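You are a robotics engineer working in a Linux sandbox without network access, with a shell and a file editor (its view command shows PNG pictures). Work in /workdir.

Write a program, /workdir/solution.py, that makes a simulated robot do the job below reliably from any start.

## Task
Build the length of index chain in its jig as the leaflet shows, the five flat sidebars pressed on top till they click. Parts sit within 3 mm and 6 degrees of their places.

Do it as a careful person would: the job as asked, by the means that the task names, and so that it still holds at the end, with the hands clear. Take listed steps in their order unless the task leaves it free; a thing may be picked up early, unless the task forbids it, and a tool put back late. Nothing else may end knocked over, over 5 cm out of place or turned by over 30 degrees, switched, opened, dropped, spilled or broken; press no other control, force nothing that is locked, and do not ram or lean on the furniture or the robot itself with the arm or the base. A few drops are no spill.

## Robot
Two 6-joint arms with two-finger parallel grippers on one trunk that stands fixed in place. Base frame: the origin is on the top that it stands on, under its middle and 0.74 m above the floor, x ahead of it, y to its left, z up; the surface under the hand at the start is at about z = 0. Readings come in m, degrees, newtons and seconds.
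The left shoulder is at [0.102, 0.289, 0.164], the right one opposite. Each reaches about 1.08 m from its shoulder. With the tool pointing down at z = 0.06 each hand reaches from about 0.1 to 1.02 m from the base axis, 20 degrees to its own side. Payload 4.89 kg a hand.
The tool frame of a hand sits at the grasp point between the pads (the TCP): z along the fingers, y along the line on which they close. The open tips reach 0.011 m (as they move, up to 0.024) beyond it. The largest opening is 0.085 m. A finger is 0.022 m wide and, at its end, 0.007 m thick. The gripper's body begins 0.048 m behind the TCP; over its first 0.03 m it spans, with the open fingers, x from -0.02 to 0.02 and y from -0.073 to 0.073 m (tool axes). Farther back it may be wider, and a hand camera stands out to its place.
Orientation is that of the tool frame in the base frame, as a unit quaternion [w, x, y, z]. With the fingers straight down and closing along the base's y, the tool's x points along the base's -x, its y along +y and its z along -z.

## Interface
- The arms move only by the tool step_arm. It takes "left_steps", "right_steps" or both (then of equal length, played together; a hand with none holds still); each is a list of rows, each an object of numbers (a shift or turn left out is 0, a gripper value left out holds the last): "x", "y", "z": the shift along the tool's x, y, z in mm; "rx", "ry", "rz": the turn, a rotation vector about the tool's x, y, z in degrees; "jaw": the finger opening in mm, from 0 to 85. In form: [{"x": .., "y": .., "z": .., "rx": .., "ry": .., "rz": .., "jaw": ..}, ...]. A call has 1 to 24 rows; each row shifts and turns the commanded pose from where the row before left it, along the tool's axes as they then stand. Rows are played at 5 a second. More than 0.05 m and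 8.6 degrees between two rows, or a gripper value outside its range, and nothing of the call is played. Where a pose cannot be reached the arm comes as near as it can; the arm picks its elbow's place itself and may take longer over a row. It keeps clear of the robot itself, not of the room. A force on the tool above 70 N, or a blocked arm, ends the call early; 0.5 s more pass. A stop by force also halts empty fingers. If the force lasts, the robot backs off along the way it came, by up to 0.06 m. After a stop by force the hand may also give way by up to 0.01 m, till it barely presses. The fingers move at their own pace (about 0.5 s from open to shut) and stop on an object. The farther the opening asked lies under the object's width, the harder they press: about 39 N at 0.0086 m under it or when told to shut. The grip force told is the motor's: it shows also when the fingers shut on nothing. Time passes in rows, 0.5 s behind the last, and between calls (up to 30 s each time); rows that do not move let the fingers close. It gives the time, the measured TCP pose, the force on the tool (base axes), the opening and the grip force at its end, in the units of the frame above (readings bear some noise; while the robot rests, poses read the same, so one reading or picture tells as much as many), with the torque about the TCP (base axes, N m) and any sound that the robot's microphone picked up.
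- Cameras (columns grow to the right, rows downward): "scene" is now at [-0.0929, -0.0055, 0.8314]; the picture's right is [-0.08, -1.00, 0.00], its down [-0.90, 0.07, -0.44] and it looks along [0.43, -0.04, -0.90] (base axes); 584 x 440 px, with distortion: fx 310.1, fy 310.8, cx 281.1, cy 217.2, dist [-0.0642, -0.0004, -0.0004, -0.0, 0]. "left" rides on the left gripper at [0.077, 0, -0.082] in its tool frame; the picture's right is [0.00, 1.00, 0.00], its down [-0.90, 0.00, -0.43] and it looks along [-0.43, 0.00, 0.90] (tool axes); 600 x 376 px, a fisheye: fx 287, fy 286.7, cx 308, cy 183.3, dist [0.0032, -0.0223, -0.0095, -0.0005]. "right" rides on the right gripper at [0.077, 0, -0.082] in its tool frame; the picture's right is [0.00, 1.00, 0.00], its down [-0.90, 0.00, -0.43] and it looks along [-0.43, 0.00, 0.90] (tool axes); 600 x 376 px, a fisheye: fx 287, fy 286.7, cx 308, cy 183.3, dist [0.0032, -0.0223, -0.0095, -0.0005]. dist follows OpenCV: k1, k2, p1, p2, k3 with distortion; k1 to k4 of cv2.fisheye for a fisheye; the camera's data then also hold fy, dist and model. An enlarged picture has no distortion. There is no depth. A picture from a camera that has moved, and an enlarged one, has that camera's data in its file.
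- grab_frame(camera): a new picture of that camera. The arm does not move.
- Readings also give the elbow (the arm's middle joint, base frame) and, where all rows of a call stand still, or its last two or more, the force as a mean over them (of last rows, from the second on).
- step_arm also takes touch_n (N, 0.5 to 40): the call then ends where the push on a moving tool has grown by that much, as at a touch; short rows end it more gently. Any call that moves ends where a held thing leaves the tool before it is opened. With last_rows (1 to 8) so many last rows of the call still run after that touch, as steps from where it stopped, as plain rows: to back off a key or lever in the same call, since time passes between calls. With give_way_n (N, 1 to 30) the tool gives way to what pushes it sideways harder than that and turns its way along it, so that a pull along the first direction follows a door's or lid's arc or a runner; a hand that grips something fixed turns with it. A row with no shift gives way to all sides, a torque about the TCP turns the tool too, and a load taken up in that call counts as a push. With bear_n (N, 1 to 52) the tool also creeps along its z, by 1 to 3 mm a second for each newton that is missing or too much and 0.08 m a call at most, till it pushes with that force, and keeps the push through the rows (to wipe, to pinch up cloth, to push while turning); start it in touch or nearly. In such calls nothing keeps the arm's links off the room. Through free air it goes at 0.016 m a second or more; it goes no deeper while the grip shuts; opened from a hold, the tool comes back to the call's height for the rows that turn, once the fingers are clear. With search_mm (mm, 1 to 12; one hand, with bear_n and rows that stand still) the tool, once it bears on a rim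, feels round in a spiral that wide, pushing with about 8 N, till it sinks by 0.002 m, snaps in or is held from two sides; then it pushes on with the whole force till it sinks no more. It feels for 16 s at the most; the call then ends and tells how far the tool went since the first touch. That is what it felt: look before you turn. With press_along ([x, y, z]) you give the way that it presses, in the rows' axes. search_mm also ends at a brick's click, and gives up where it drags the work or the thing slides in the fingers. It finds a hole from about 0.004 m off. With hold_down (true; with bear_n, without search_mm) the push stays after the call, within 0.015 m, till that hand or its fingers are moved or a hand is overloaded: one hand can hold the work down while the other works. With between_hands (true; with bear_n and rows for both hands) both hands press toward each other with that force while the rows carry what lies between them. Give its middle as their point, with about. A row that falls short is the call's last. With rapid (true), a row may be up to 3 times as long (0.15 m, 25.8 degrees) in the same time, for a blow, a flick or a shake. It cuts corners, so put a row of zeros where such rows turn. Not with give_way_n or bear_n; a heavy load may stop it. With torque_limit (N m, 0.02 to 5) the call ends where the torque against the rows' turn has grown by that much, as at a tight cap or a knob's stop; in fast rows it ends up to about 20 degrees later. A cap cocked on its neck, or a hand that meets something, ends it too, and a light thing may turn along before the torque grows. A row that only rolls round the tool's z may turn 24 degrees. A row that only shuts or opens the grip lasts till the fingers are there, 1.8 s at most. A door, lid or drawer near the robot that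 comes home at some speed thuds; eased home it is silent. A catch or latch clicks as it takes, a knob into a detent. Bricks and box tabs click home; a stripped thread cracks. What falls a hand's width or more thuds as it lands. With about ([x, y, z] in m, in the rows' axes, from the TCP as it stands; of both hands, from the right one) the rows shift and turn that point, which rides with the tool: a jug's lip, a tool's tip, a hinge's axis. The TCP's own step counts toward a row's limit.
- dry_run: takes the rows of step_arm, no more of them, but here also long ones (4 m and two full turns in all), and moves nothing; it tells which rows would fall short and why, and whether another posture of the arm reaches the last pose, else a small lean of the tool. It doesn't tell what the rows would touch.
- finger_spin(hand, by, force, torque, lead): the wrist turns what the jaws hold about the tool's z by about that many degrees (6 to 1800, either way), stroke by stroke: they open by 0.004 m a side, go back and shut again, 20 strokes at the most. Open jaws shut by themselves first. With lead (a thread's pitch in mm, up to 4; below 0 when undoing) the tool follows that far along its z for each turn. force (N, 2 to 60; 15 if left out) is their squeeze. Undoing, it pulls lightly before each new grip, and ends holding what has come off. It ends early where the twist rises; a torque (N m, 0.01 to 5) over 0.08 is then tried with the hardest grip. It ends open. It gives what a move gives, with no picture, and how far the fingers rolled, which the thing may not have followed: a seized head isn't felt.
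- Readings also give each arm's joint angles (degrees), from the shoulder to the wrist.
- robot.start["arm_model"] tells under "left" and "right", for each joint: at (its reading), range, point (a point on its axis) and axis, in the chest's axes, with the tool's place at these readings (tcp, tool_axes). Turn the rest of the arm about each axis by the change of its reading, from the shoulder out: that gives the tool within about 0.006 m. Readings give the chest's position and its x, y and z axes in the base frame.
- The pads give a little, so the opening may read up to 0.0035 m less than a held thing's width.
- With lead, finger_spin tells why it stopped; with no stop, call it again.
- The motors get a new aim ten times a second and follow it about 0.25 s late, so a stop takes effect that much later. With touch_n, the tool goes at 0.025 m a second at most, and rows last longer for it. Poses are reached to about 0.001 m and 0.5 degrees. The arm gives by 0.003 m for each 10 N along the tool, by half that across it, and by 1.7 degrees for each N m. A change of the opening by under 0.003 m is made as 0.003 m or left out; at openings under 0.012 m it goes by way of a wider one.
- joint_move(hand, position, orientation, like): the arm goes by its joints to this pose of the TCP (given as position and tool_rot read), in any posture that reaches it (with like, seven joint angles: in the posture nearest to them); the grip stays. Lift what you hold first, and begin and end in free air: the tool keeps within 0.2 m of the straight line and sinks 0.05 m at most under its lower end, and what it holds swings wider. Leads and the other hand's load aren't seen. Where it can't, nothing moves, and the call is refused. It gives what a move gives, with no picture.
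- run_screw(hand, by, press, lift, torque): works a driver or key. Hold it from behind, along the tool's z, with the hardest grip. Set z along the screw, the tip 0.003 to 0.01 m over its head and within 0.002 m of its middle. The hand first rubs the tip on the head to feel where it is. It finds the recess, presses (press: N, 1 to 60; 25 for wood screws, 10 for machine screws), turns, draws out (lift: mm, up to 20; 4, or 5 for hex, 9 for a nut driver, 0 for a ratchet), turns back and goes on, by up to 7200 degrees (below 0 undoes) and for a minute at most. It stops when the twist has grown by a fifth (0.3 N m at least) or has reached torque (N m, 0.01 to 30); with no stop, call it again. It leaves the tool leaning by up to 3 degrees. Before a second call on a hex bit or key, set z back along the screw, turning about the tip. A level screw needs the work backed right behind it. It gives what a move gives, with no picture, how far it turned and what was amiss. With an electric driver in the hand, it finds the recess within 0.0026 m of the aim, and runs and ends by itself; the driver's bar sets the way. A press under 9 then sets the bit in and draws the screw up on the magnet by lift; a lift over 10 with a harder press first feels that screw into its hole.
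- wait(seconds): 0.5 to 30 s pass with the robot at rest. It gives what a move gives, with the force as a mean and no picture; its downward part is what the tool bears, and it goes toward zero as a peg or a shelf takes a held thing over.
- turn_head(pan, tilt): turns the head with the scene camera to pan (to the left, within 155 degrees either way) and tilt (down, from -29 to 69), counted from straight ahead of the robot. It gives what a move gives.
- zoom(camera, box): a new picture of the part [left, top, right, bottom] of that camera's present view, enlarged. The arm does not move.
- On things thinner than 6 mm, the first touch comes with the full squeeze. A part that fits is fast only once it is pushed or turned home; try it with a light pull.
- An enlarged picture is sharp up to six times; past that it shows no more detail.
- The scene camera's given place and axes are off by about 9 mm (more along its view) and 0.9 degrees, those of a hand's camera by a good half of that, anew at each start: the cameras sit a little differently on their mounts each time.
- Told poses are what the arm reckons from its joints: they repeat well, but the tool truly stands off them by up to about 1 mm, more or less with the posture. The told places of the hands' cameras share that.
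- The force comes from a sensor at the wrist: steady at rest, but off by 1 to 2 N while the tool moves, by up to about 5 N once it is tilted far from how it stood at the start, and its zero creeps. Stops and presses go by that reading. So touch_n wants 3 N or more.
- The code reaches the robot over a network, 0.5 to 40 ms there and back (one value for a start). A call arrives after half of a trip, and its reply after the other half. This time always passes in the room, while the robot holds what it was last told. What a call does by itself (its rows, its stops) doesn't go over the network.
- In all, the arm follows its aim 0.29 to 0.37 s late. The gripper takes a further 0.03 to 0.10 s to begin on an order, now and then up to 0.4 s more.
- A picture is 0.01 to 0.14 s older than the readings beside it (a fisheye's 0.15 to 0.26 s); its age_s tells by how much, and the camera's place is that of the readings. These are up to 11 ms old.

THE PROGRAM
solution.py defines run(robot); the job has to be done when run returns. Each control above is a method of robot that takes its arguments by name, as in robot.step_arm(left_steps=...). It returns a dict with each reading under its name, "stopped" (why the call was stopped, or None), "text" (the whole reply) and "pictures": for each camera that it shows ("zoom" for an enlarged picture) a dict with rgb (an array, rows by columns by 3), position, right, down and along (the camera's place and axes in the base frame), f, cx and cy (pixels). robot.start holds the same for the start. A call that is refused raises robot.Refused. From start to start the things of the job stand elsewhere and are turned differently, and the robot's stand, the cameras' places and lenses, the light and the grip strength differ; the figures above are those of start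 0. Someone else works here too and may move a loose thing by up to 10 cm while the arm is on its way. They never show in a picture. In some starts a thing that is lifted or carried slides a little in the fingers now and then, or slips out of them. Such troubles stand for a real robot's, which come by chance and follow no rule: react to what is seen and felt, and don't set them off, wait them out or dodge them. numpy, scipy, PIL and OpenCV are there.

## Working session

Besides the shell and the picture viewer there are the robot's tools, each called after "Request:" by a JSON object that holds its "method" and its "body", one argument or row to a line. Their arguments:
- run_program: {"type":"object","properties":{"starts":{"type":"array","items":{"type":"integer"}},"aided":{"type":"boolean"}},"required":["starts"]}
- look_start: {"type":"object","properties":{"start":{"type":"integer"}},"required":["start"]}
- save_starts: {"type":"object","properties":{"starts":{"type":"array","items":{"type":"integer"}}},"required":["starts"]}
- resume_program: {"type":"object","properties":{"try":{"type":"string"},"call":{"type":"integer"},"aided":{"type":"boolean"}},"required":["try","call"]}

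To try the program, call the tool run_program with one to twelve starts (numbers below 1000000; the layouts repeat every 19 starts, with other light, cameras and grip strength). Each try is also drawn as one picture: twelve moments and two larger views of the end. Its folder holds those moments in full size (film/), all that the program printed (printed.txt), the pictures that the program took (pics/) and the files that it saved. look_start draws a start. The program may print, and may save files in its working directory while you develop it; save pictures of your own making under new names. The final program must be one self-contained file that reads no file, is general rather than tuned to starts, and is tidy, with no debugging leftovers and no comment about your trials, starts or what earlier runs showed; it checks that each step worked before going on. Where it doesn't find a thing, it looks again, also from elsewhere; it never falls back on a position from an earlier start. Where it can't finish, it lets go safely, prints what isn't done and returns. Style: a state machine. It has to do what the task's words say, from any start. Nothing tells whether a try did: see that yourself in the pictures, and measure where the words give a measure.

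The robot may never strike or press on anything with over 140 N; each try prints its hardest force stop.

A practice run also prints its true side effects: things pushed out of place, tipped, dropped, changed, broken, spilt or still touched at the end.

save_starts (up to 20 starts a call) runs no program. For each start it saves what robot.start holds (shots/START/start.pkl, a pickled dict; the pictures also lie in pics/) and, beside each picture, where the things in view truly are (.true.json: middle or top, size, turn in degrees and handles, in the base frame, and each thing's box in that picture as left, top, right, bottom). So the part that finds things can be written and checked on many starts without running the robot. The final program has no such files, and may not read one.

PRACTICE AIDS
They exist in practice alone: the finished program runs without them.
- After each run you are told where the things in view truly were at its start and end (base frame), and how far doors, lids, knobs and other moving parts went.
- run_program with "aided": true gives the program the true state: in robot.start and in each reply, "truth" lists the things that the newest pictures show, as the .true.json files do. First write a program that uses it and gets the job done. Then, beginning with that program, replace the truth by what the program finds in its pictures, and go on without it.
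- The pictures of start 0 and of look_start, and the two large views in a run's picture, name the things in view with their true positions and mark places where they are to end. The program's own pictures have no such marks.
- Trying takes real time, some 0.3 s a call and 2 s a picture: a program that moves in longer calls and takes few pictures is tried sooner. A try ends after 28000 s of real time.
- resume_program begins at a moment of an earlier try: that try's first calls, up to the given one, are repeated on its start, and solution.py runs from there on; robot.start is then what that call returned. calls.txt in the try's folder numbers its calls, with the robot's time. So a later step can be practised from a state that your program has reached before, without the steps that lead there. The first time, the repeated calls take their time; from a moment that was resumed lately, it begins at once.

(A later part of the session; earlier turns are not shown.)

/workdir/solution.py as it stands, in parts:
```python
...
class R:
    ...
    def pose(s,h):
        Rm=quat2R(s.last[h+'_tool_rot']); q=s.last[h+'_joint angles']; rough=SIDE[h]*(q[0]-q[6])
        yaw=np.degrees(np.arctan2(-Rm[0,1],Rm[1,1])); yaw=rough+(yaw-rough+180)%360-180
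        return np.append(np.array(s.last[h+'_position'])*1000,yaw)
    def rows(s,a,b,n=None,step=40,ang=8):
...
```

View /workdir/tmp/a.png

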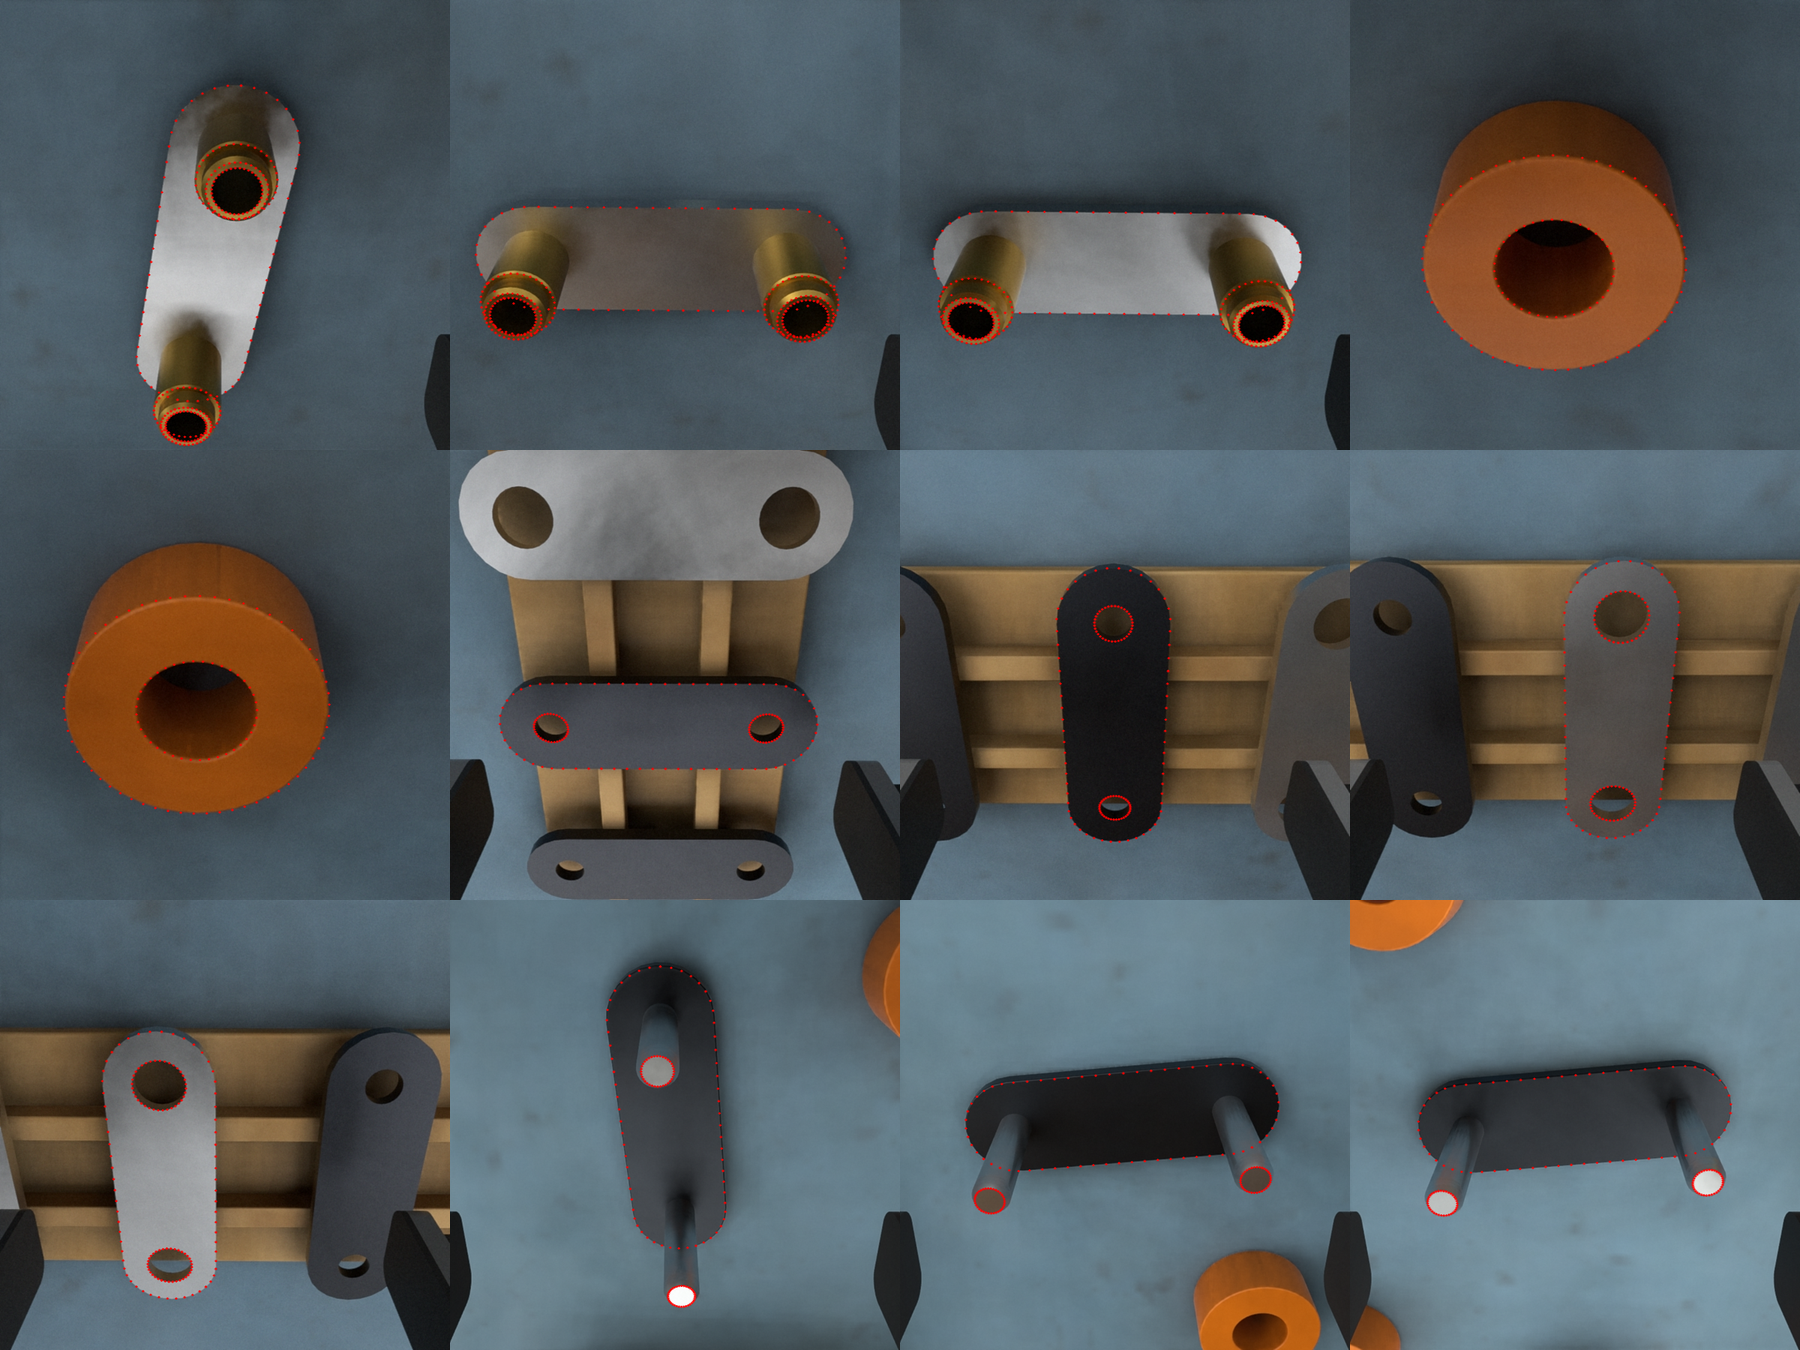

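View /workdir/tmp/b.png

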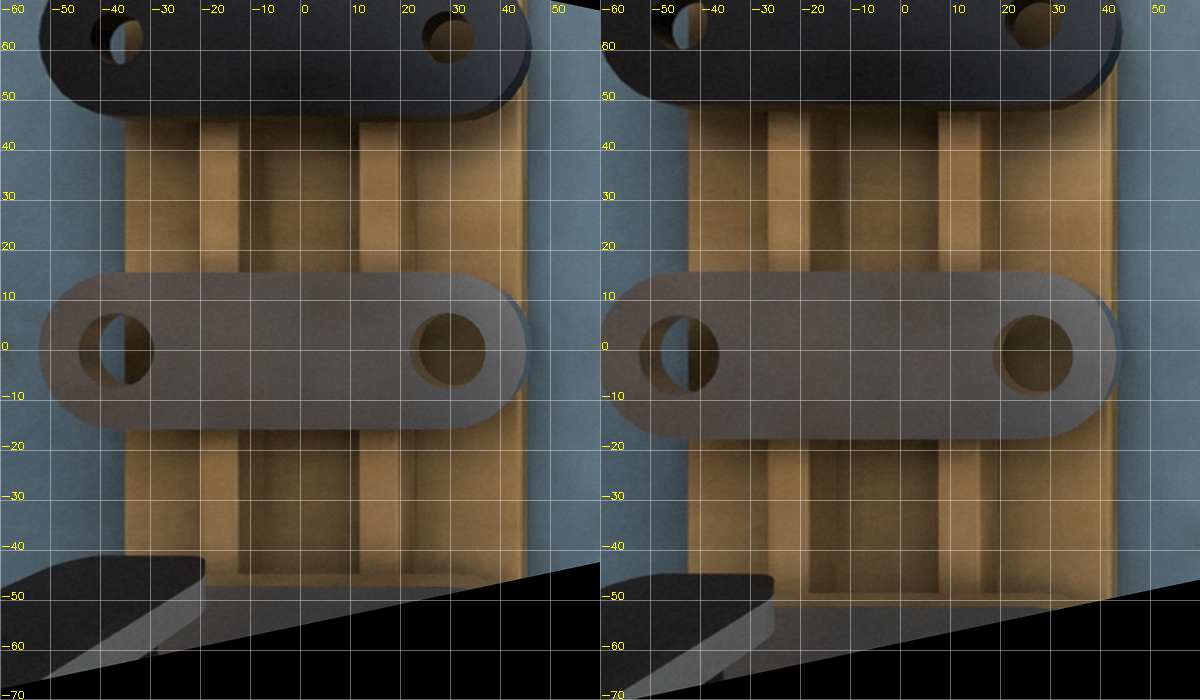

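View /workdir/tmp/c.png

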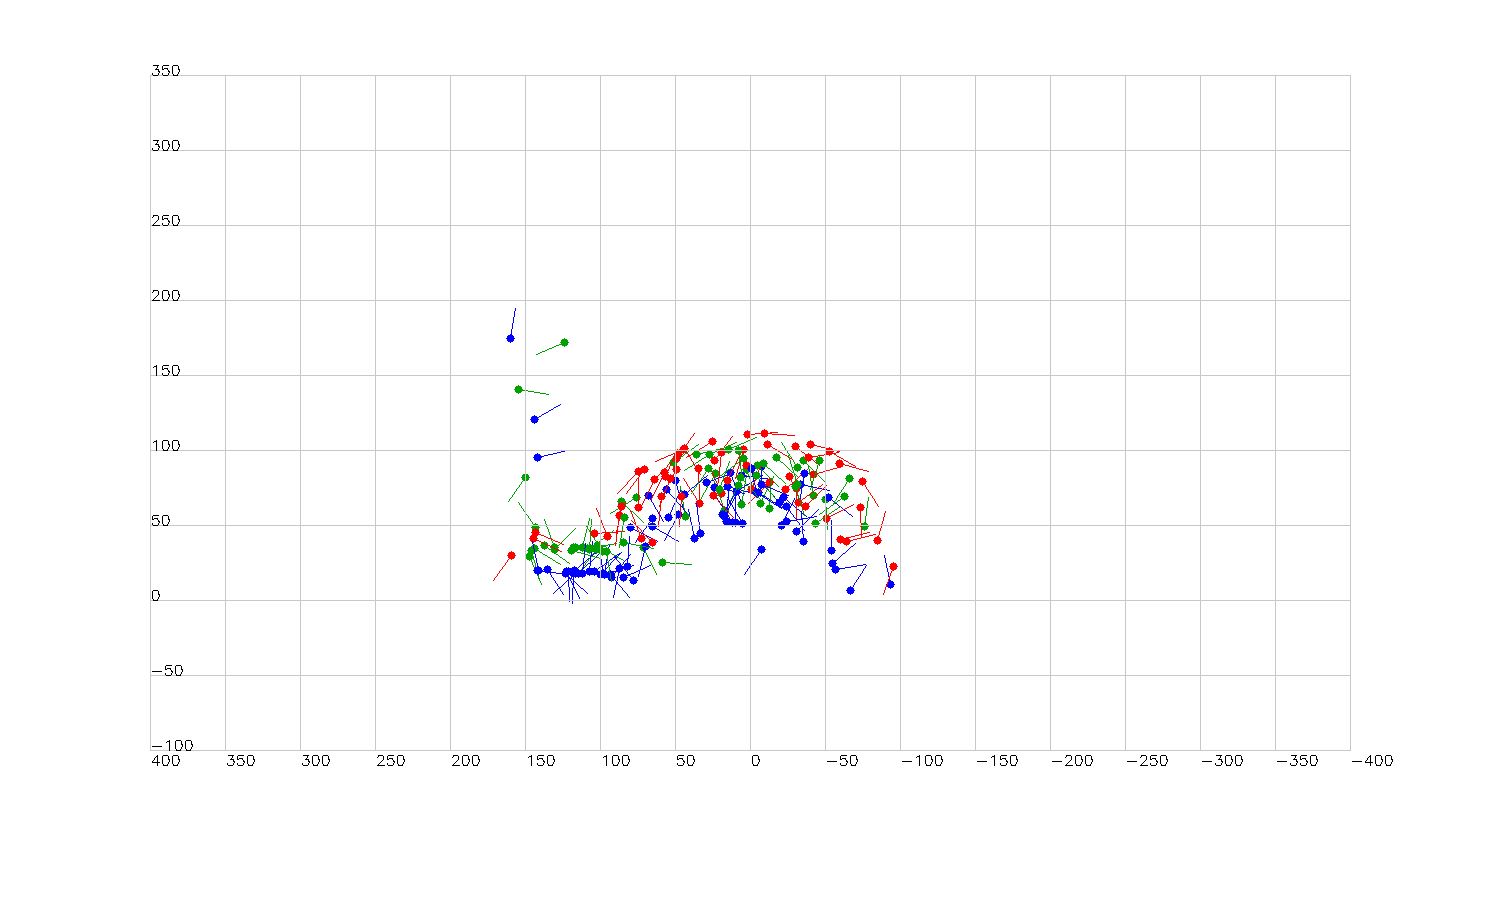

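```bash
cd /workdir; df -h . | tail -1; mkdir -p src; cat > src/a_head.py <<'E'
"""Build the index chain in its jig.

Lengths are in mm, angles in degrees, forces in N. A pose is [x, y, z, yaw, pitch] in the
base frame. A part's pose is that of the middle of its underside, with x along its length.
"""
import itertools
from dataclasses import dataclass, field

import cv2
import numpy as np
from scipy.ndimage import gaussian_filter1d
from scipy.optimize import least_squares
from scipy.spatial.transform import Rotation

PITCH = 63.5
HALF = PITCH / 2
PLATE = 4.8             # thickness of all plates
RIM = 15.0              # half the width of all plates
BUSH = 28.7             # height of a bushed sidebar
PIN = 43.4              # height of a pin link
NEST = 12.0             # height of the jig's face
POST = 41.8             # height of the jig's two end posts
RAIL = 14.0             # height of the rails on which the flat sidebars wait


# ---------------------------------------------------------------- geometry

def wrap(angle, period=360.0):
    return (angle + period / 2) % period - period / 2


def heading(vector):
    return np.degrees(np.arctan2(vector[1], vector[0]))


def unit(angle):
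    return np.array([np.cos(np.radians(angle)), np.sin(np.radians(angle))])


def turned(yaw, pitch=0.0, roll=0.0):
    return Rotation.from_euler("ZYX", [yaw, pitch, roll], degrees=True).as_matrix()


def tool_axes(pose):
    """Fingers down, closing across the yaw; the camera is on the side that the yaw points from."""
    return turned(*pose[3:]) * [-1, 1, -1]


def placed(pose, points):
    return np.asarray(points, float) @ turned(*pose[3:]).T + pose[:3]


def local(pose, points):
    return (np.asarray(points, float) - pose[:3]) @ turned(*pose[3:])


def at(point, z, yaw, pitch=0.0):
    return np.array([point[0], point[1], z, yaw, pitch], float)


# ---------------------------------------------------------------- shapes
# An outline is an array with one row for each sample: place (3), direction (3), and the sign of
# the change in brightness to the right of that direction (0 where either may be met).

def arc(x, y, z, radius, count, span=(0, 360), sign=0):
    angles = np.radians(span[0] + (span[1] - span[0]) * (np.arange(count) + 0.5) / count)
    c, s, one = np.cos(angles), np.sin(angles), np.ones(count)
    return np.stack([x + radius * c, y + radius * s, z * one, -s, c, 0 * one, sign * one], 1)


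def edge(start, end, count, sign=0):
    start, end = np.array(start, float), np.array(end, float)
    points = start + (np.arange(count)[:, None] + 0.5) / count * (end - start)
    way = np.append((end - start) / np.linalg.norm(end - start), sign)
    return np.hstack([points, np.tile(way, (count, 1))])


def stadium(x, z, radius, half=HALF, sign=0):
    return np.vstack([arc(x + half, 0, z, radius, 18, (-90, 90), sign),
                      edge((x + half, radius, z), (x - half, radius, z), 16, sign),
                      arc(x - half, 0, z, radius, 18, (90, 270), sign),
                      edge((x - half, -radius, z), (x + half, -radius, z), 16, sign)])


def rectangle(x, y, z, half_x, half_y, spacing):
    corners = [(x + i * half_x, y + j * half_y, z) for i, j in ((-1, -1), (1, -1), (1, 1), (-1, 1))]
    counts = [max(2, int(2 * half / spacing)) for half in (half_x, half_y)]
    return np.vstack([edge(corners[i], corners[(i + 1) % 4], counts[i % 2]) for i in range(4)])


def pair(z, radius, sign=0):
    return np.vstack([arc(x, 0, z, radius, 28, sign=sign) for x in (-HALF, HALF)])


def moved(pose, outline):
    axes = turned(*pose[3:]).T
    return np.hstack([outline[:, :3] @ axes + pose[:3], outline[:, 3:6] @ axes, outline[:, 6:]])


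@dataclass(frozen=True, eq=False)
class Kind:
    name: str
    outline: np.ndarray
    width: float
    height: float
    half: float = HALF      # from the middle to each pin or hole


PIN_LINK = Kind("pin link", np.vstack([stadium(0, PLATE, 14.8), pair(PIN, 3.55)]), 30, PIN)
BUSHED = Kind("bushed sidebar",
              np.vstack([stadium(0, PLATE, RIM), pair(BUSH, 5.0, 1), pair(BUSH, 6.1)]), 30, BUSH)
ROLLER = Kind("roller", np.vstack([arc(0, 0, 18.4, 19.85, 72), arc(0, 0, 18.4, 9.05, 40, sign=1)]),
              39.7, 18.4, 0.0)
INNER = Kind("inner sidebar", np.vstack([stadium(0, PLATE, RIM), pair(PLATE, 7.2)]), 30, PLATE)
OUTER = Kind("outer sidebar", np.vstack([stadium(0, PLATE, RIM), pair(PLATE, 5.0)]), 30, PLATE)

# The jig's x runs from the lugged link, which is already in it, toward the empty nest.
JOINTS = np.array([[(i - 2.5) * PITCH, 0.0] for i in range(6)])
JIG_MARKS = np.vstack(
    [stadium(PITCH + 0.2, NEST + 0.5, 14.35, 31.6, -1), stadium(PITCH + 0.2, NEST + 0.5, 12.55, 31.6, 1)]
    + [rectangle(x, y, NEST + 4.7, 8.1, 2.52, 3.2) for x in JOINTS[1:5, 0] for y in (-19.6, 19.6)]
    + [arc(x, 0, POST, 3.55, 24) for x in JOINTS[[0, 5], 0]])
JIG_RIM = rectangle(0, -7.15, NEST - 0.8, 185, 42, 12)
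E
cat > src/b_view.py <<'E'


# ---------------------------------------------------------------- pictures

class View:
    """A picture, with the camera's place corrected by its mount (a shift and a turn, camera axes)."""

    def __init__(self, picture, mount, anchor=None):
        self.image = picture["rgb"].astype(np.float32)
        self.size = np.array(self.image.shape[1::-1])
        self.told = Rotation.from_matrix(
            np.column_stack([picture[k] for k in ("right", "down", "along")])).as_matrix()
        self.anchor = np.array(picture["position"]) * 1000 if anchor is None else anchor
        self.focal = np.array([picture["f"], picture.get("fy", picture["f"])])
        self.centre = np.array([picture["cx"], picture["cy"]])
        self.lens, self.dist = picture.get("model"), picture.get("dist")
        self.remount(mount)

    def remount(self, mount):
        self.place = self.anchor + self.told @ mount[:3]
        self.axes = self.told @ Rotation.from_rotvec(mount[3:], degrees=True).as_matrix()

    def project(self, points):
        ray = (points - self.place) @ self.axes
        flat = ray[..., :2] / np.maximum(ray[..., 2:], 1e-3)
        radius = np.maximum(np.linalg.norm(flat, axis=-1, keepdims=True), 1e-9)
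        if self.lens == "fisheye":
            angle = np.arctan(radius)
            bent = angle * np.polyval([*self.dist[::-1], 1], angle ** 2)
            flat = flat * np.where(angle < 1.1, bent / radius, 1.0)
        elif self.lens is not None:
            flat = flat * np.polyval([*self.dist[1::-1], 1], np.minimum(radius ** 2, 3.0))
        return flat * self.focal + self.centre

    def shows(self, pixels, margin=0):
        return ((pixels > margin) & (pixels < self.size - 1 - margin)).all(-1)

    def sample(self, pixels, blend=cv2.INTER_LINEAR):
        return cv2.remap(self.image, np.clip(pixels, -9, 9999).astype(np.float32), None, blend)

    def normals(self, outline):
        pixels = self.project(outline[:, :3])
        along = self.project(outline[:, :3] + 0.1 * outline[:, 3:6]) - pixels
        along /= np.linalg.norm(along, axis=1, keepdims=True) + 1e-12
        return pixels, along, along[:, ::-1] * [-1, 1]

    def edges(self, outline, reach):
        """The edge nearest to each sample, within reach pixels: pixel, normal and weight."""
        pixels, along, normal = self.normals(outline)
        steps = np.arange(-reach - 3, reach + 3.01, 0.5)
        across = pixels[:, None] + steps[:, None] * normal[:, None]
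        profile = np.mean([self.sample(across + k * along[:, None], cv2.INTER_CUBIC)
                           for k in (-1, 0, 1)], 0)
        slope = 2 * gaussian_filter1d(profile, 2.0, axis=1, order=1)
        sign = outline[:, 6:]
        strength = np.where(sign == 0, np.sqrt((slope ** 2).mean(2)), np.maximum(slope.mean(2) * sign, 0))
        peak = np.zeros(strength.shape, bool)
        peak[:, 6:-6] = (strength[:, 6:-6] >= strength[:, 5:-7]) & (strength[:, 6:-6] > strength[:, 7:-5])
        merit = peak * np.sqrt(strength) * np.exp(-0.5 * (steps / (0.8 * reach)) ** 2)
        rows, best = np.arange(len(outline)), np.clip(merit.argmax(1), 1, len(steps) - 2)
        before, top, after = (strength[rows, best + k] for k in (-1, 0, 1))
        offset = steps[best] + np.clip(0.25 * (before - after) / np.minimum(before - 2 * top + after, -1e-6), -1, 1)
        found = (merit[rows, best] > 0) & (top > 1.0) & self.shows(pixels, reach + 4)
        return pixels + offset[:, None] * normal, normal, found * np.minimum(top / 6, 1)

    def misses(self, outline, edges):
        pixels, normal, weight = edges
        return ((self.project(outline[:, :3]) - pixels) * normal).sum(1) * weight

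    def support(self, outline):
        """The share of the outline in view that lies on a clear edge."""
        pixels, normal, weight = self.edges(outline, 3.0)
        expected = self.project(outline[:, :3])
        on_edge = (weight > 0.3) & (np.abs(((expected - pixels) * normal).sum(1)) < 1.2)
        return on_edge.sum() / max(self.shows(expected, 7).sum(), 0.5 * len(outline))

    def best_of(self, outline, poses, blur):
        """The pose at which the outline lies on the most edges that run its way."""
        smooth = cv2.GaussianBlur(self.image, (0, 0), blur)
        gx, gy = (cv2.Sobel(smooth, -1, *order) * blur / 8 for order in ((1, 0), (0, 1)))
        slopes = [gx * unit(a)[0] + gy * unit(a)[1] for a in np.arange(0, 180, 22.5)]
        maps = np.stack([np.sqrt((s ** 2).mean(2)) for s in slopes])
        maps = maps / (maps + 5.0)
        poses = np.asarray(poses, float)
        scores = np.zeros(len(poses))
        turns, group = np.unique(poses[:, 3:], axis=0, return_inverse=True)
        for index, turn in enumerate(turns):
            members = np.flatnonzero(group.ravel() == index)
            middle = poses[members, :3].mean(0)
            shape = moved(np.concatenate([middle, turn]), outline)
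            ways = np.round(heading(self.normals(shape)[2].T) / 22.5).astype(int) % 8
            pixels = self.project(shape[:, :3] + (poses[members, :3] - middle)[:, None])
            column, row = np.moveaxis(np.clip(np.round(pixels), 0, self.size - 1).astype(int), -1, 0)
            scores[members] = (maps[ways, row, column] * self.shows(pixels)).sum(1)
        return poses[scores.argmax()]


def adjust(start, spread, sightings, reaches=(6, 4, 2.5, 2.5)):
    """Fit numbers, known to within their spread, so that outlines fall on the pictures' edges.

    sightings(numbers) gives a list of (view, outline in the base frame).
    """
    start, spread = np.array(start, float), np.array(spread, float)
    scaled = np.zeros(len(start))
    for reach in reaches:
        edges = [view.edges(outline, reach) for view, outline in sightings(start + scaled * spread)]

        def errors(trial):
            misses = np.concatenate([view.misses(outline, found) for (view, outline), found
                                     in zip(sightings(start + trial * spread), edges)]) / (reach / 6)
            return np.append(np.sign(misses) * np.sqrt(np.log1p(misses ** 2)), 2 * trial)

        scaled = least_squares(errors, scaled, max_nfev=12).x
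    return start + scaled * spread


def grid(pose, spans, steps):
    """All poses around one, in the given steps out to the given spans."""
    ranges = [np.arange(-int(span / step), int(span / step) + 1) * step for span, step in zip(spans, steps)]
    return pose + np.stack(np.meshgrid(*ranges, indexing="ij"), -1).reshape(-1, len(pose))


def fit_resting(view, kind, guess, span, turn, rise=0.7, lean=0.01):
    """The pose of a part that lies within span and turn of the guess, and its support."""
    turn = turn if kind.half else 0
    poses = grid(guess, (span, span, rise, turn, 0), (1, 1, 2, 2, 1))
    rough = np.append(view.best_of(kind.outline[::2], poses, 2.5), 0)
    pose = adjust(rough, (3, 3, rise, 3, lean, lean), lambda p: [(view, moved(p, kind.outline))])
    return pose, view.support(moved(pose, kind.outline))
E
cat > src/c_arm.py <<'E'


# ---------------------------------------------------------------- arms

class Setback(Exception):
    """A step did not work out; the state machine decides how to go on."""


def tip_reach(opening):
    """How far the finger tips stand beyond the tool's grasp point."""
    return 24.2 - 13.2 * ((opening - 12) / 73) ** 2


def rows_through(poses):
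    """The step_arm rows that lead from the first pose through the others."""
    rows = []
    for here, there in zip(poses, poses[1:]):
        axes = tool_axes(here)
        shift = axes.T @ (there[:3] - here[:3])
        turn = Rotation.from_matrix(axes.T @ tool_axes(there)).as_rotvec(degrees=True)
        rows.append(dict(zip(("x", "y", "z", "rx", "ry", "rz"), map(float, (*shift, *turn)))))
    return rows


class Link:
    """The robot, with its latest readings."""

    def __init__(self, robot):
        self.robot = robot
        self.readings = dict(robot.start)

    def call(self, control, **arguments):
        try:
            reply = getattr(self.robot, control)(**arguments)
        except self.robot.Refused as refusal:
            raise Setback(f"{control} was refused: {refusal}") from refusal
        self.readings.update(reply)
        return reply


class Arm:
    UPPER, FORE, OFFSET, WRIST, HAND = 425.0, 392.0, 134.0, 100.0, 242.0
    TWIST_LIMIT = 171.0

    def __init__(self, link, name):
        self.link, self.name = link, name
        self.side = 1 if name == "right" else -1
        start = link.robot.start
        self.base = (np.array(start["arm_model"][name]["point"][0]) + start["chest position"]) * 1000
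        self.aim = self.pose()
        self.wide = View(start["pictures"][name], np.zeros(6))
        self.mount = np.append(self.wide.told.T @ (self.wide.place - self.aim[:3]), np.zeros(3))
        self.camera_turn = tool_axes(self.aim).T @ self.wide.told
        self.jig = None

    def reading(self, what):
        return self.link.readings[f"{self.name}_{what}"]

    def pose(self):
        """The measured pose, with the roll as a sixth number."""
        axes = Rotation.from_quat(np.roll(self.reading("tool_rot"), -1)).as_matrix() * [-1, 1, -1]
        return np.append(np.array(self.reading("position")) * 1000,
                         Rotation.from_matrix(axes).as_euler("ZYX", degrees=True))

    def opening(self):
        return self.reading("opening") * 1000

    def frame(self, pose):
        """The wrist's middle, the arm's bearing and the normal of its plane."""
        wrist = pose[:3] - self.HAND * tool_axes(pose)[:, 2]
        out = wrist[:2] - self.base[:2]
        bearing = heading(out) - self.side * np.degrees(np.arcsin(min(self.OFFSET / np.linalg.norm(out), 1)))
        return wrist, bearing, np.append(unit(bearing + 90 * self.side), 0)

    def twist(self, pose):
        """The angle of the last joint."""
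        return wrap(self.side * (self.frame(pose)[1] - pose[3]))

    def path(self, start, goal, curved=False):
        """Poses one row apart, straight or curving round the base, within the last joint's range."""
        ends = np.array([start[:5], goal[:5]])
        ends[:, 3] = self.twist(start), self.twist(goal)
        if curved:
            out = ends[:, :2] - self.base[:2]
            ends[:, 0] = np.linalg.norm(out, axis=1)
            ends[:, 1] = wrap(heading(out.T) + 30 * self.side) - 30 * self.side

        def between(share):
            pose = ends[0] + share * (ends[1] - ends[0])
            if curved:
                pose[:2] = self.base[:2] + pose[0] * unit(pose[1])
            twist = pose[3]
            pose[3] = self.frame(at(pose, 0, 0))[1] - self.side * twist
            for _ in range(4 if pose[4] else 0):
                pose[3] = self.frame(pose)[1] - self.side * twist
            return pose

        fine = np.array([start[:5], *map(between, np.linspace(0, 1, 41)[1:-1]), goal[:5]])
        change = np.diff(fine, axis=0)
        effort = np.maximum(np.linalg.norm(change[:, :3], axis=1) / 42,
                            np.hypot(wrap(change[:, 3]), change[:, 4]) / 7.5)
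        done = np.append(0, np.cumsum(effort + 1e-9))
        shares = np.interp(np.linspace(0, done[-1], int(done[-1]) + 2), done, np.linspace(0, 1, 41))
        return [between(share) for share in shares[1:-1]] + [np.array(goal[:5])]

    def can_follow(self, poses):
        """Whether the robot itself lets the arm go through these poses from where it stands."""
        stride = -(-len(poses) // 24)
        rows = rows_through([self.aim] + poses[::-1][::stride][::-1])
        return "short" not in self.link.call("dry_run", **{f"{self.name}_steps": rows})["text"]

    def play(self, poses, jaw=None, settle=0, **options):
        """Go through the poses. Gives the last reply, which tells of any stop."""
        poses = [self.aim] + list(poses)
        poses += [poses[-1]] * settle
        for first in range(0, len(poses) - 1, 24):
            stretch = poses[first:first + 25]
            rows = rows_through(stretch)
            if jaw is not None:
                rows[0]["jaw"] = float(jaw)
            reply = self.link.call("step_arm", **{f"{self.name}_steps": rows}, **options)
            self.aim = np.array(stretch[-1], float)
            if reply["stopped"] or options.get("bear_n"):
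                self.aim[2] = self.pose()[2]
            if self.astray():
                self.aim = self.pose()
                if not reply["stopped"]:
                    raise Setback(f"the {self.name} arm fell short")
            if reply["stopped"]:
                break
        return reply

    def astray(self):
        pose = self.pose()
        return (np.linalg.norm(pose[:3] - self.aim[:3]) > 4
                or np.abs(wrap(pose[3:5] - self.aim[3:5])).max() > 2)

    def follow(self, poses, jaw=None):
        """Go through free air and come to rest."""
        stopped = self.play(poses, jaw, settle=2)["stopped"]
        if stopped:
            raise Setback(stopped)
        self.aim[:3] += 0.3 * (self.pose()[:3] - self.aim[:3])

    def go(self, goal, jaw=None):
        self.follow(self.path(self.aim, goal), jaw)

    def rise(self, z, jaw=None):
        if z > self.aim[2]:
            self.go(at(self.aim, z, *self.aim[3:5]), jaw)

    def home_in(self, goal, tolerance=0.35):
        """Bring the measured place to the goal; the joints move in small jumps."""
        self.go(goal)
        for _ in range(4):
            error = self.pose()[:2] - goal[:2]
            if np.linalg.norm(error) < tolerance:
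                break
            self.play([self.aim[:5] - at(0.7 * error, 0, 0)], settle=1)

    def lower(self, z, force, slow_from=None, jaw=None):
        """Go straight down to z, slowly below slow_from. True if a touch ended it."""
        top = self.aim[2]
        knee = min(top, z + 6 if slow_from is None else slow_from)
        heights = np.concatenate([np.linspace(a, b, int((a - b) / step) + 2)[1:]
                                  for a, b, step in ((top, knee, 5.0), (knee, z, 1.6)) if a > b] or [[z]])
        poses = [at(self.aim, height, *self.aim[3:5]) for height in heights]
        return bool(self.play(poses, jaw, touch_n=force)["stopped"])

    def set_jaw(self, opening):
        self.play([self.aim], opening)

    def look(self, points=None):
        """A picture from the hand's camera, enlarged to the points if any are given."""
        if points is None:
            picture = self.link.call("grab_frame", camera=self.name)["pictures"][self.name]
        else:
            pose = self.pose()
            self.wide.told, self.wide.anchor = tool_axes(pose) @ self.camera_turn, pose[:3]
            self.wide.remount(self.mount)
            picture = enlarge(self.link, self.name, self.wide, points)
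        return View(picture, self.mount, self.pose()[:3])


def enlarge(link, camera, wide, points):
    pixels = wide.project(np.asarray(points))
    low = np.clip(pixels.min(0), 0, wide.size - 61)
    high = np.clip(pixels.max(0), low + 60, wide.size - 1)
    return link.call("zoom", camera=camera, box=[int(v) for v in (*low, *high)])["pictures"]["zoom"]


def box(pose, half_x, half_y, height):
    return placed(pose, list(itertools.product((-half_x, 0, half_x), (-half_y, 0, half_y), (0, height))))
E
cat > dev/rec.py <<'E'


import pickle as _pickle
class _Rec:
    def __init__(s,robot): s._r=robot; s.start=robot.start; s.Refused=robot.Refused; s.log=[('start',{},s._thin(robot.start))]
    def _thin(s,rep):
        rep=dict(rep)
        if 'pictures' in rep: rep['pictures']={c:{k:v for k,v in p.items() if k!='rgb'} for c,p in rep['pictures'].items()}
        return rep
    def __getattr__(s,name):
        def f(**k):
            rep=getattr(s._r,name)(**k); s.log.append((name,k,s._thin(rep))); return rep
        return f
_run=run
def run(robot):
    r=_Rec(robot)
    try: _run(r)
    finally: _pickle.dump(r.log,open('rec.pkl','wb'))
E
cat > dev/exp1.py <<'E'

np.set_printoptions(precision=2,suppress=True,linewidth=200)
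def calibrate(arm,guess):
    views=[];roughs=[]
    model=np.vstack([JIG_MARKS,JIG_RIM])
    for x,yaw in((60,0),(0,90),(0,180)):
        arm.go(at(placed(guess,[x,0,0]),115,guess[3]+yaw),jaw=85)
        v=arm.look(box(at(placed(guess,[{0:40,90:30,180:50}[yaw],0,0]),0,guess[3]),110,50,20)); views.append(v)
        roughs.append(v.best_of(model[::2],grid(guess,(12,12,9,2,0),(1.5,1.5,3,1,1)),2.5))
    roughs=[adjust(r,(3,3,3,1,.5),lambda p:[(v,moved(p,JIG_MARKS))]) for v,r in zip(views,roughs)]
    print(np.array(roughs),[v.support(moved(p,JIG_MARKS)) for v,p in zip(views,roughs)])
    targets=[v.project(moved(p,JIG_MARKS)[:,:3]) for v,p in zip(views,roughs)]
    m0=arm.mount.copy()
    def sight(n):
        for v in views: v.remount(n[:6])
        return [(v,moved(at(n[6:],0,n[8]),JIG_MARKS)) for v in views]
    start=np.concatenate([m0,guess[[0,1,3]]]); spread=np.array([6,6,6,.6,.6,.6,20,20,3])
    n=start+spread*least_squares(lambda t:np.concatenate([((v.project(o[:,:3])-q)*v.shows(q)[:,None]).ravel() for (v,o),q in zip(sight(start+t*spread),targets)]+[t]),np.zeros(9)).x
    n=adjust(n,spread,sight,(3,2.5))
    arm.mount=n[:6]; arm.jig=at(n[6:],0,n[8]); print('cal',arm.name,n[:6]-m0,arm.jig,[v.support(o) for v,o in sight(n)])
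def fit_held(arm,kind,guess):
    tool=arm.pose()
    def world(p): return np.concatenate([placed(tool,p[:3]),Rotation.from_matrix(turned(*tool[3:])@turned(*p[3:])).as_euler('ZYX',degrees=True)])
    w=world(guess)
    view=arm.look(box(w,kind.half+kind.width/2+10,kind.width/2+5,kind.height))
    poses=[world(p) for p in grid(guess,(6,0,4,0,6,0),(1,1,1,1,2,1))]
    r=view.best_of(kind.outline[::2],poses,2.5)
    rough=np.concatenate([local(tool,r[:3]),[0,r[4]-tool[4],0]])
    p=adjust(rough,(3,1,3,1 if kind.half else .01,3,1),lambda p:[(view,moved(world(p),kind.outline))])
    print('  held',p,'support',view.support(moved(world(p),kind.outline)))
    return p
def run(robot):
    link=Link(robot); R,L=Arm(link,'right'),Arm(link,'left')
    truth=robot.start['truth']; jig=at([340,-20],0,-90)
    def park(a):
        a.rise(250); g=at(a.base[:2]+420*unit(-a.side*150),300,-a.side*150); p=a.path(a.aim,g,True); assert a.can_follow(p); a.follow(p)
    def unpark(a):
        g=at([400,-a.side*300],200,0); p=a.path(a.aim,g,True); assert a.can_follow(p); a.follow(p)
    R.go(at([400,-300],250,0)); park(R)
    L.go(at([400,200],200,0)); calibrate(L,jig)
    todo={k:[t for t in truth if t['name'].endswith(k.name)] for k in(PIN_LINK,BUSHED,ROLLER,INNER,OUTER)}
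    def do(arm,kind,t,x,seat,entry):
        print(kind.name,t['centre'],'t',link.readings['time_s'])
        z0=RAIL if kind in(INNER,OUTER) else 0
        part=at(np.array(t['centre'])*1000,z0,t['yaw'])
        yaws=[part[3],part[3]+180] if kind.half else [arm.frame(part)[1]+k for k in(0,45,-45,90,-90)]
        yaws.sort(key=lambda y:abs(arm.twist(at(part,0,y))))
        jaw=kind.width+12
        for y in yaws:
            p=arm.path(arm.aim,at(part,105,y))
            if arm.can_follow(p+[at(part,25+z0,y)]): break
        else: print('NO WAY'); return
        arm.follow(p+arm.path(p[-1],at(part,80,y)),jaw)
        v=arm.look(box(part,kind.half+kind.width/2+10,kind.width/2+10,kind.height))
        pose,sup=fit_resting(v,kind,part,6,4); print('  seen',pose,sup)
        if kind.half: y=y+wrap(pose[3]-y,180)
        arm.home_in(at(pose,z0+tip_reach(jaw)+max(kind.height*0,25),y),.6)
        if z0: t=arm.lower(z0-3+tip_reach(jaw),4)
        elif kind is ROLLER: t=arm.lower(3+tip_reach(jaw),4)
        else: t=arm.lower(-4+tip_reach(jaw),4,slow_from=tip_reach(jaw)+5)
        print('  touch',t,'tip',arm.pose()[2]-tip_reach(jaw),arm.reading('ft_force'))
        if t: arm.play([arm.aim+at([0,0],1.4,0)])
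        arm.set_jaw(0); print('  grip',arm.opening(),arm.reading('grasp_force'),arm.reading('ft_force'))
        held=np.concatenate([local(arm.pose(),pose[:3]),[0,0,0]])
        arm.rise(100)
        tgt=placed(arm.jig,[x,0,0])
        y=min((arm.jig[3],arm.jig[3]+180),key=lambda y:abs(arm.twist(at(tgt,0,y))))
        arm.follow(arm.path(arm.aim,at(tgt,100,y))+[at(tgt,max(entry,55)+6-held[2],y)])
        print('  guess',held,arm.opening()); held=fit_held(arm,kind,held)
        def tool_for(z):
            g=at(tgt,z,y-held[3],-held[4]); g[:3]-=turned(*g[3:])@held[:3]; return g
        arm.home_in(tool_for(entry+2.5)); print('  hover err',arm.pose()[:5]-tool_for(entry+2.5))
        t=arm.lower(tool_for(seat-2)[2],7,slow_from=999)
        print('  insert',t,'bottom',arm.pose()[2]+held[2],'seat',seat,arm.reading('ft_force'),arm.reading('ft_torque'),arm.pose()[:2]-tool_for(0)[:2],[l for l in link.readings['text'].split('\n') if 'sound' in l or 'hear' in l or 'click' in l])
        arm.set_jaw(kind.width+10); arm.rise(100)
        v=arm.look(box(at(tgt,seat,y),kind.half+kind.width/2+15,kind.width/2+15,kind.height))
        pose,sup=fit_resting(v,kind,at(tgt,seat+1,y),3,2,4,3); print('  placed',local(arm.jig,pose[:3])-[x,0,seat],wrap(pose[3]-y,180),pose[4:],sup)
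        if z0:
            arm.go(at(tgt,seat+PLATE+24+12,y),jaw=0); arm.set_jaw(0)
            t=arm.lower(seat+PLATE+24-2,5); print('  on top',t,arm.pose()[2]-24-PLATE-seat)
            for f in(15,30,50):
                rep=arm.play([arm.aim]*8,bear_n=f); print('  bear',f,arm.pose()[2]-24-PLATE-seat,arm.reading('ft_force'),rep['stopped'],[l for l in rep['text'].split('\n') if not l.startswith(('left','right','chest','head','time'))],[k for k in rep if not k.startswith(('left','right','chest','head','time'))])
            arm.rise(100,jaw=50)
            v=arm.look(box(at(tgt,seat,y),kind.half+kind.width/2+15,kind.width/2+15,kind.height))
            pose,sup=fit_resting(v,kind,at(tgt,seat+1,y),3,2,4,3); print('  pressed',local(arm.jig,pose[:3])-[x,0,seat],wrap(pose[3]-y,180),pose[4:],sup)
    do(L,PIN_LINK,todo[PIN_LINK][0],PITCH,NEST,NEST+PLATE+3)
    park(L); unpark(R); calibrate(R,jig)
    for t,x in zip(todo[BUSHED],(-127,127,0)): do(R,BUSHED,t,x,NEST+PLATE,NEST+PIN)
    far=[t for t in todo[ROLLER] if t['centre'][1]>.4]; near=[t for t in todo[ROLLER] if t not in far]
    for t,i in zip(near,range(1,6)): do(R,ROLLER,t,JOINTS[i,0],NEST+2*PLATE,NEST+PIN if i<5 else NEST+PLATE+BUSH)
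    park(R); unpark(L); do(L,ROLLER,far[0],JOINTS[0,0],NEST+2*PLATE,NEST+PLATE+BUSH); park(L); unpark(R)
    do(R,INNER,todo[INNER][2],0,NEST+BUSH,NEST+PIN)
    do(R,OUTER,todo[OUTER][0],PITCH,NEST+BUSH+PLATE,NEST+PIN) if 0 else None
E
cat src/a_head.py src/b_view.py src/c_arm.py dev/exp1.py dev/rec.py > solution.py; python3 -c "import solution"
```

```text
/dev/vda        252G  1.6G   80G   2% /
```

Request:
{"method": "run_program", "body": {
  "starts": [0],
  "aided": true
}}

```text
start 0: the program crashed; ended at 154 s after 89 calls; force stops 0; side effects: none; picture: runs/007_start0/film.png
truly, at the start (base frame, m): pin link middle [0.518, 0.361, 0.022], turned 5.0 degrees; bushed sidebar middle [0.332, 0.269, 0.014], turned 116.0 degrees; chain roller middle [0.148, 0.292, 0.009], turned 134.0 degrees; chain roller middle [0.473, 0.433, 0.009], turned -155.0 degrees; bushed sidebar middle [0.466, 0.023, 0.014], turned -10.0 degrees; chain roller middle [0.434, 0.268, 0.009], turned 88.0 degrees; chain roller middle [0.197, 0.061, 0.009], turned 153.0 degrees; bushed sidebar middle [0.158, -0.189, 0.014], turned 83.0 degrees; chain roller middle [0.446, 0.154, 0.009], turned -82.0 degrees; chain roller middle [0.523, 0.241, 0.009], turned 73.0 degrees; inner sidebar middle [0.165, -0.354, 0.016], turned -96.0 degrees; inner sidebar middle [0.225, -0.36, 0.016], turned -96.0 degrees; inner sidebar middle [0.284, -0.366, 0.016], turned -96.0 degrees; outer sidebar middle [0.344, -0.372, 0.016], turned -96.0 degrees; outer sidebar middle [0.404, -0.378, 0.016], turned -96.0 degrees; chain leaflet middle [0.647, -0.017, 0.133], turned -91.0 degrees
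truly, at the end (base frame, m): pin link middle [0.34, -0.084, 0.034], turned -90.0 degrees; bushed sidebar middle [0.34, 0.107, 0.031], turned 90.0 degrees; chain roller middle [0.148, 0.292, 0.009], turned 134.0 degrees; chain roller middle [0.473, 0.433, 0.009], turned -155.0 degrees; bushed sidebar middle [0.34, -0.147, 0.031], turned 90.0 degrees; chain roller middle [0.434, 0.268, 0.009], turned 88.0 degrees; chain roller middle [0.197, 0.061, 0.009], turned 153.0 degrees; bushed sidebar middle [0.158, -0.189, 0.014], turned 83.0 degrees; chain roller middle [0.446, 0.154, 0.009], turned -82.0 degrees; chain roller middle [0.523, 0.241, 0.009], turned 73.0 degrees; inner sidebar middle [0.165, -0.354, 0.016], turned -96.0 degrees; inner sidebar middle [0.225, -0.36, 0.016], turned -96.0 degrees; inner sidebar middle [0.284, -0.366, 0.016], turned -96.0 degrees; outer sidebar middle [0.344, -0.372, 0.016], turned -96.0 degrees; outer sidebar middle [0.404, -0.378, 0.016], turned -96.0 degrees; sidebar rest middle [0.284, -0.366, 0.007], turned -96.0 degrees
(0.37610619469026546), np.float64(0.40454545454545454)]
cal right [ 1.01 -2.21  0.96 -0.5  -0.06 -0.37] [340.18 -20.48   0.   -89.88   0.  ] [np.float64(0.43636363636363634), np.float64(0.3805309734513274), np.float64(0.40454545454545454)]
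bushed sidebar [0.332, 0.269, 0.014] t 84.1
  seen [332.56 268.51   0.43 115.72   0.    -0.  ] 0.8944444444444445
  touch True tip 0.4293113154437975 [0.0, 0.4, 1.3]
  grip 29.9 38.6 [-0.7, 0.5, 1.2]
  guess [  0.21   0.52 -23.28   0.     0.     0.  ] 29.9
  held [  0.04   0.09 -23.19   0.22   0.33  -0.29] support 0.8333333333333334
  hover err [ 0.3  -0.15 -0.39 -0.06 -0.24]
  insert True bottom 17.310174758436403 seat 16.8 [0.5, 0.2, 0.7] [-0.07, 0.04, -0.01] [-0.    0.15] []
  placed [0.07 0.1  0.44] -0.01763653448706748 [ 0.14 -0.05] 0.7277777777777777
bushed sidebar [0.466, 0.023, 0.014] t 113.3
  seen [466.06  22.41   0.67 -10.14  -0.    -0.  ] 0.9611111111111111
  touch True tip 0.6293113154437968 [-0.5, 0.0, 2.1]
  grip 29.9 38.5 [0.3, -0.3, 0.2]
  guess [  0.38   0.18 -22.73   0.     0.     0.  ] 29.9
  held [  0.36   0.1  -23.26   0.17  -0.11  -0.18] support 0.8388888888888889
  hover err [ 0.26  0.49 -1.06  0.21 -0.27]
  insert True bottom 17.238637651169565 seat 16.8 [-0.2, 0.4, 1.0] [-0.06, -0.05, 0.01] [-0.04 -0.21] []
  placed [ 0.3  -0.18  0.49] 0.11785985621808948 [ 0.04 -0.11] 0.7222222222222222
bushed sidebar [0.158, -0.189, 0.014] t 147.0
  seen [ 158.61 -189.28    0.31   83.33    0.     -0.  ] 0.8722222222222222
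Traceback (most recent call last):
  File "solution.py", line 555, in run
    try: _run(r)
         ~~~~^^^
  File "solution.py", line 533, in run
    for t,x in zip(todo[BUSHED],(-127,127,0)): do(R,BUSHED,t,x,NEST+PLATE,NEST+PIN)
                                               ~~^^^^^^^^^^^^^^^^^^^^^^^^^^^^^^^^^^
  File "solution.py", line 505, in do
    else: t=arm.lower(-4+tip_reach(jaw),4,slow_from=tip_reach(jaw)+5)
            ~~~~~~~~~^^^^^^^^^^^^^^^^^^^^^^^^^^^^^^^^^^^^^^^^^^^^^^^^
  File "solution.py", line 420, in lower
    return bool(self.play(poses, jaw, touch_n=force)["stopped"])
                ~~~~~~~~~^^^^^^^^^^^^^^^^^^^^^^^^^^^
  File "solution.py", line 380, in play
    raise Setback(f"the {self.name} arm fell short")
<run_path>.Setback: the right arm fell short
```

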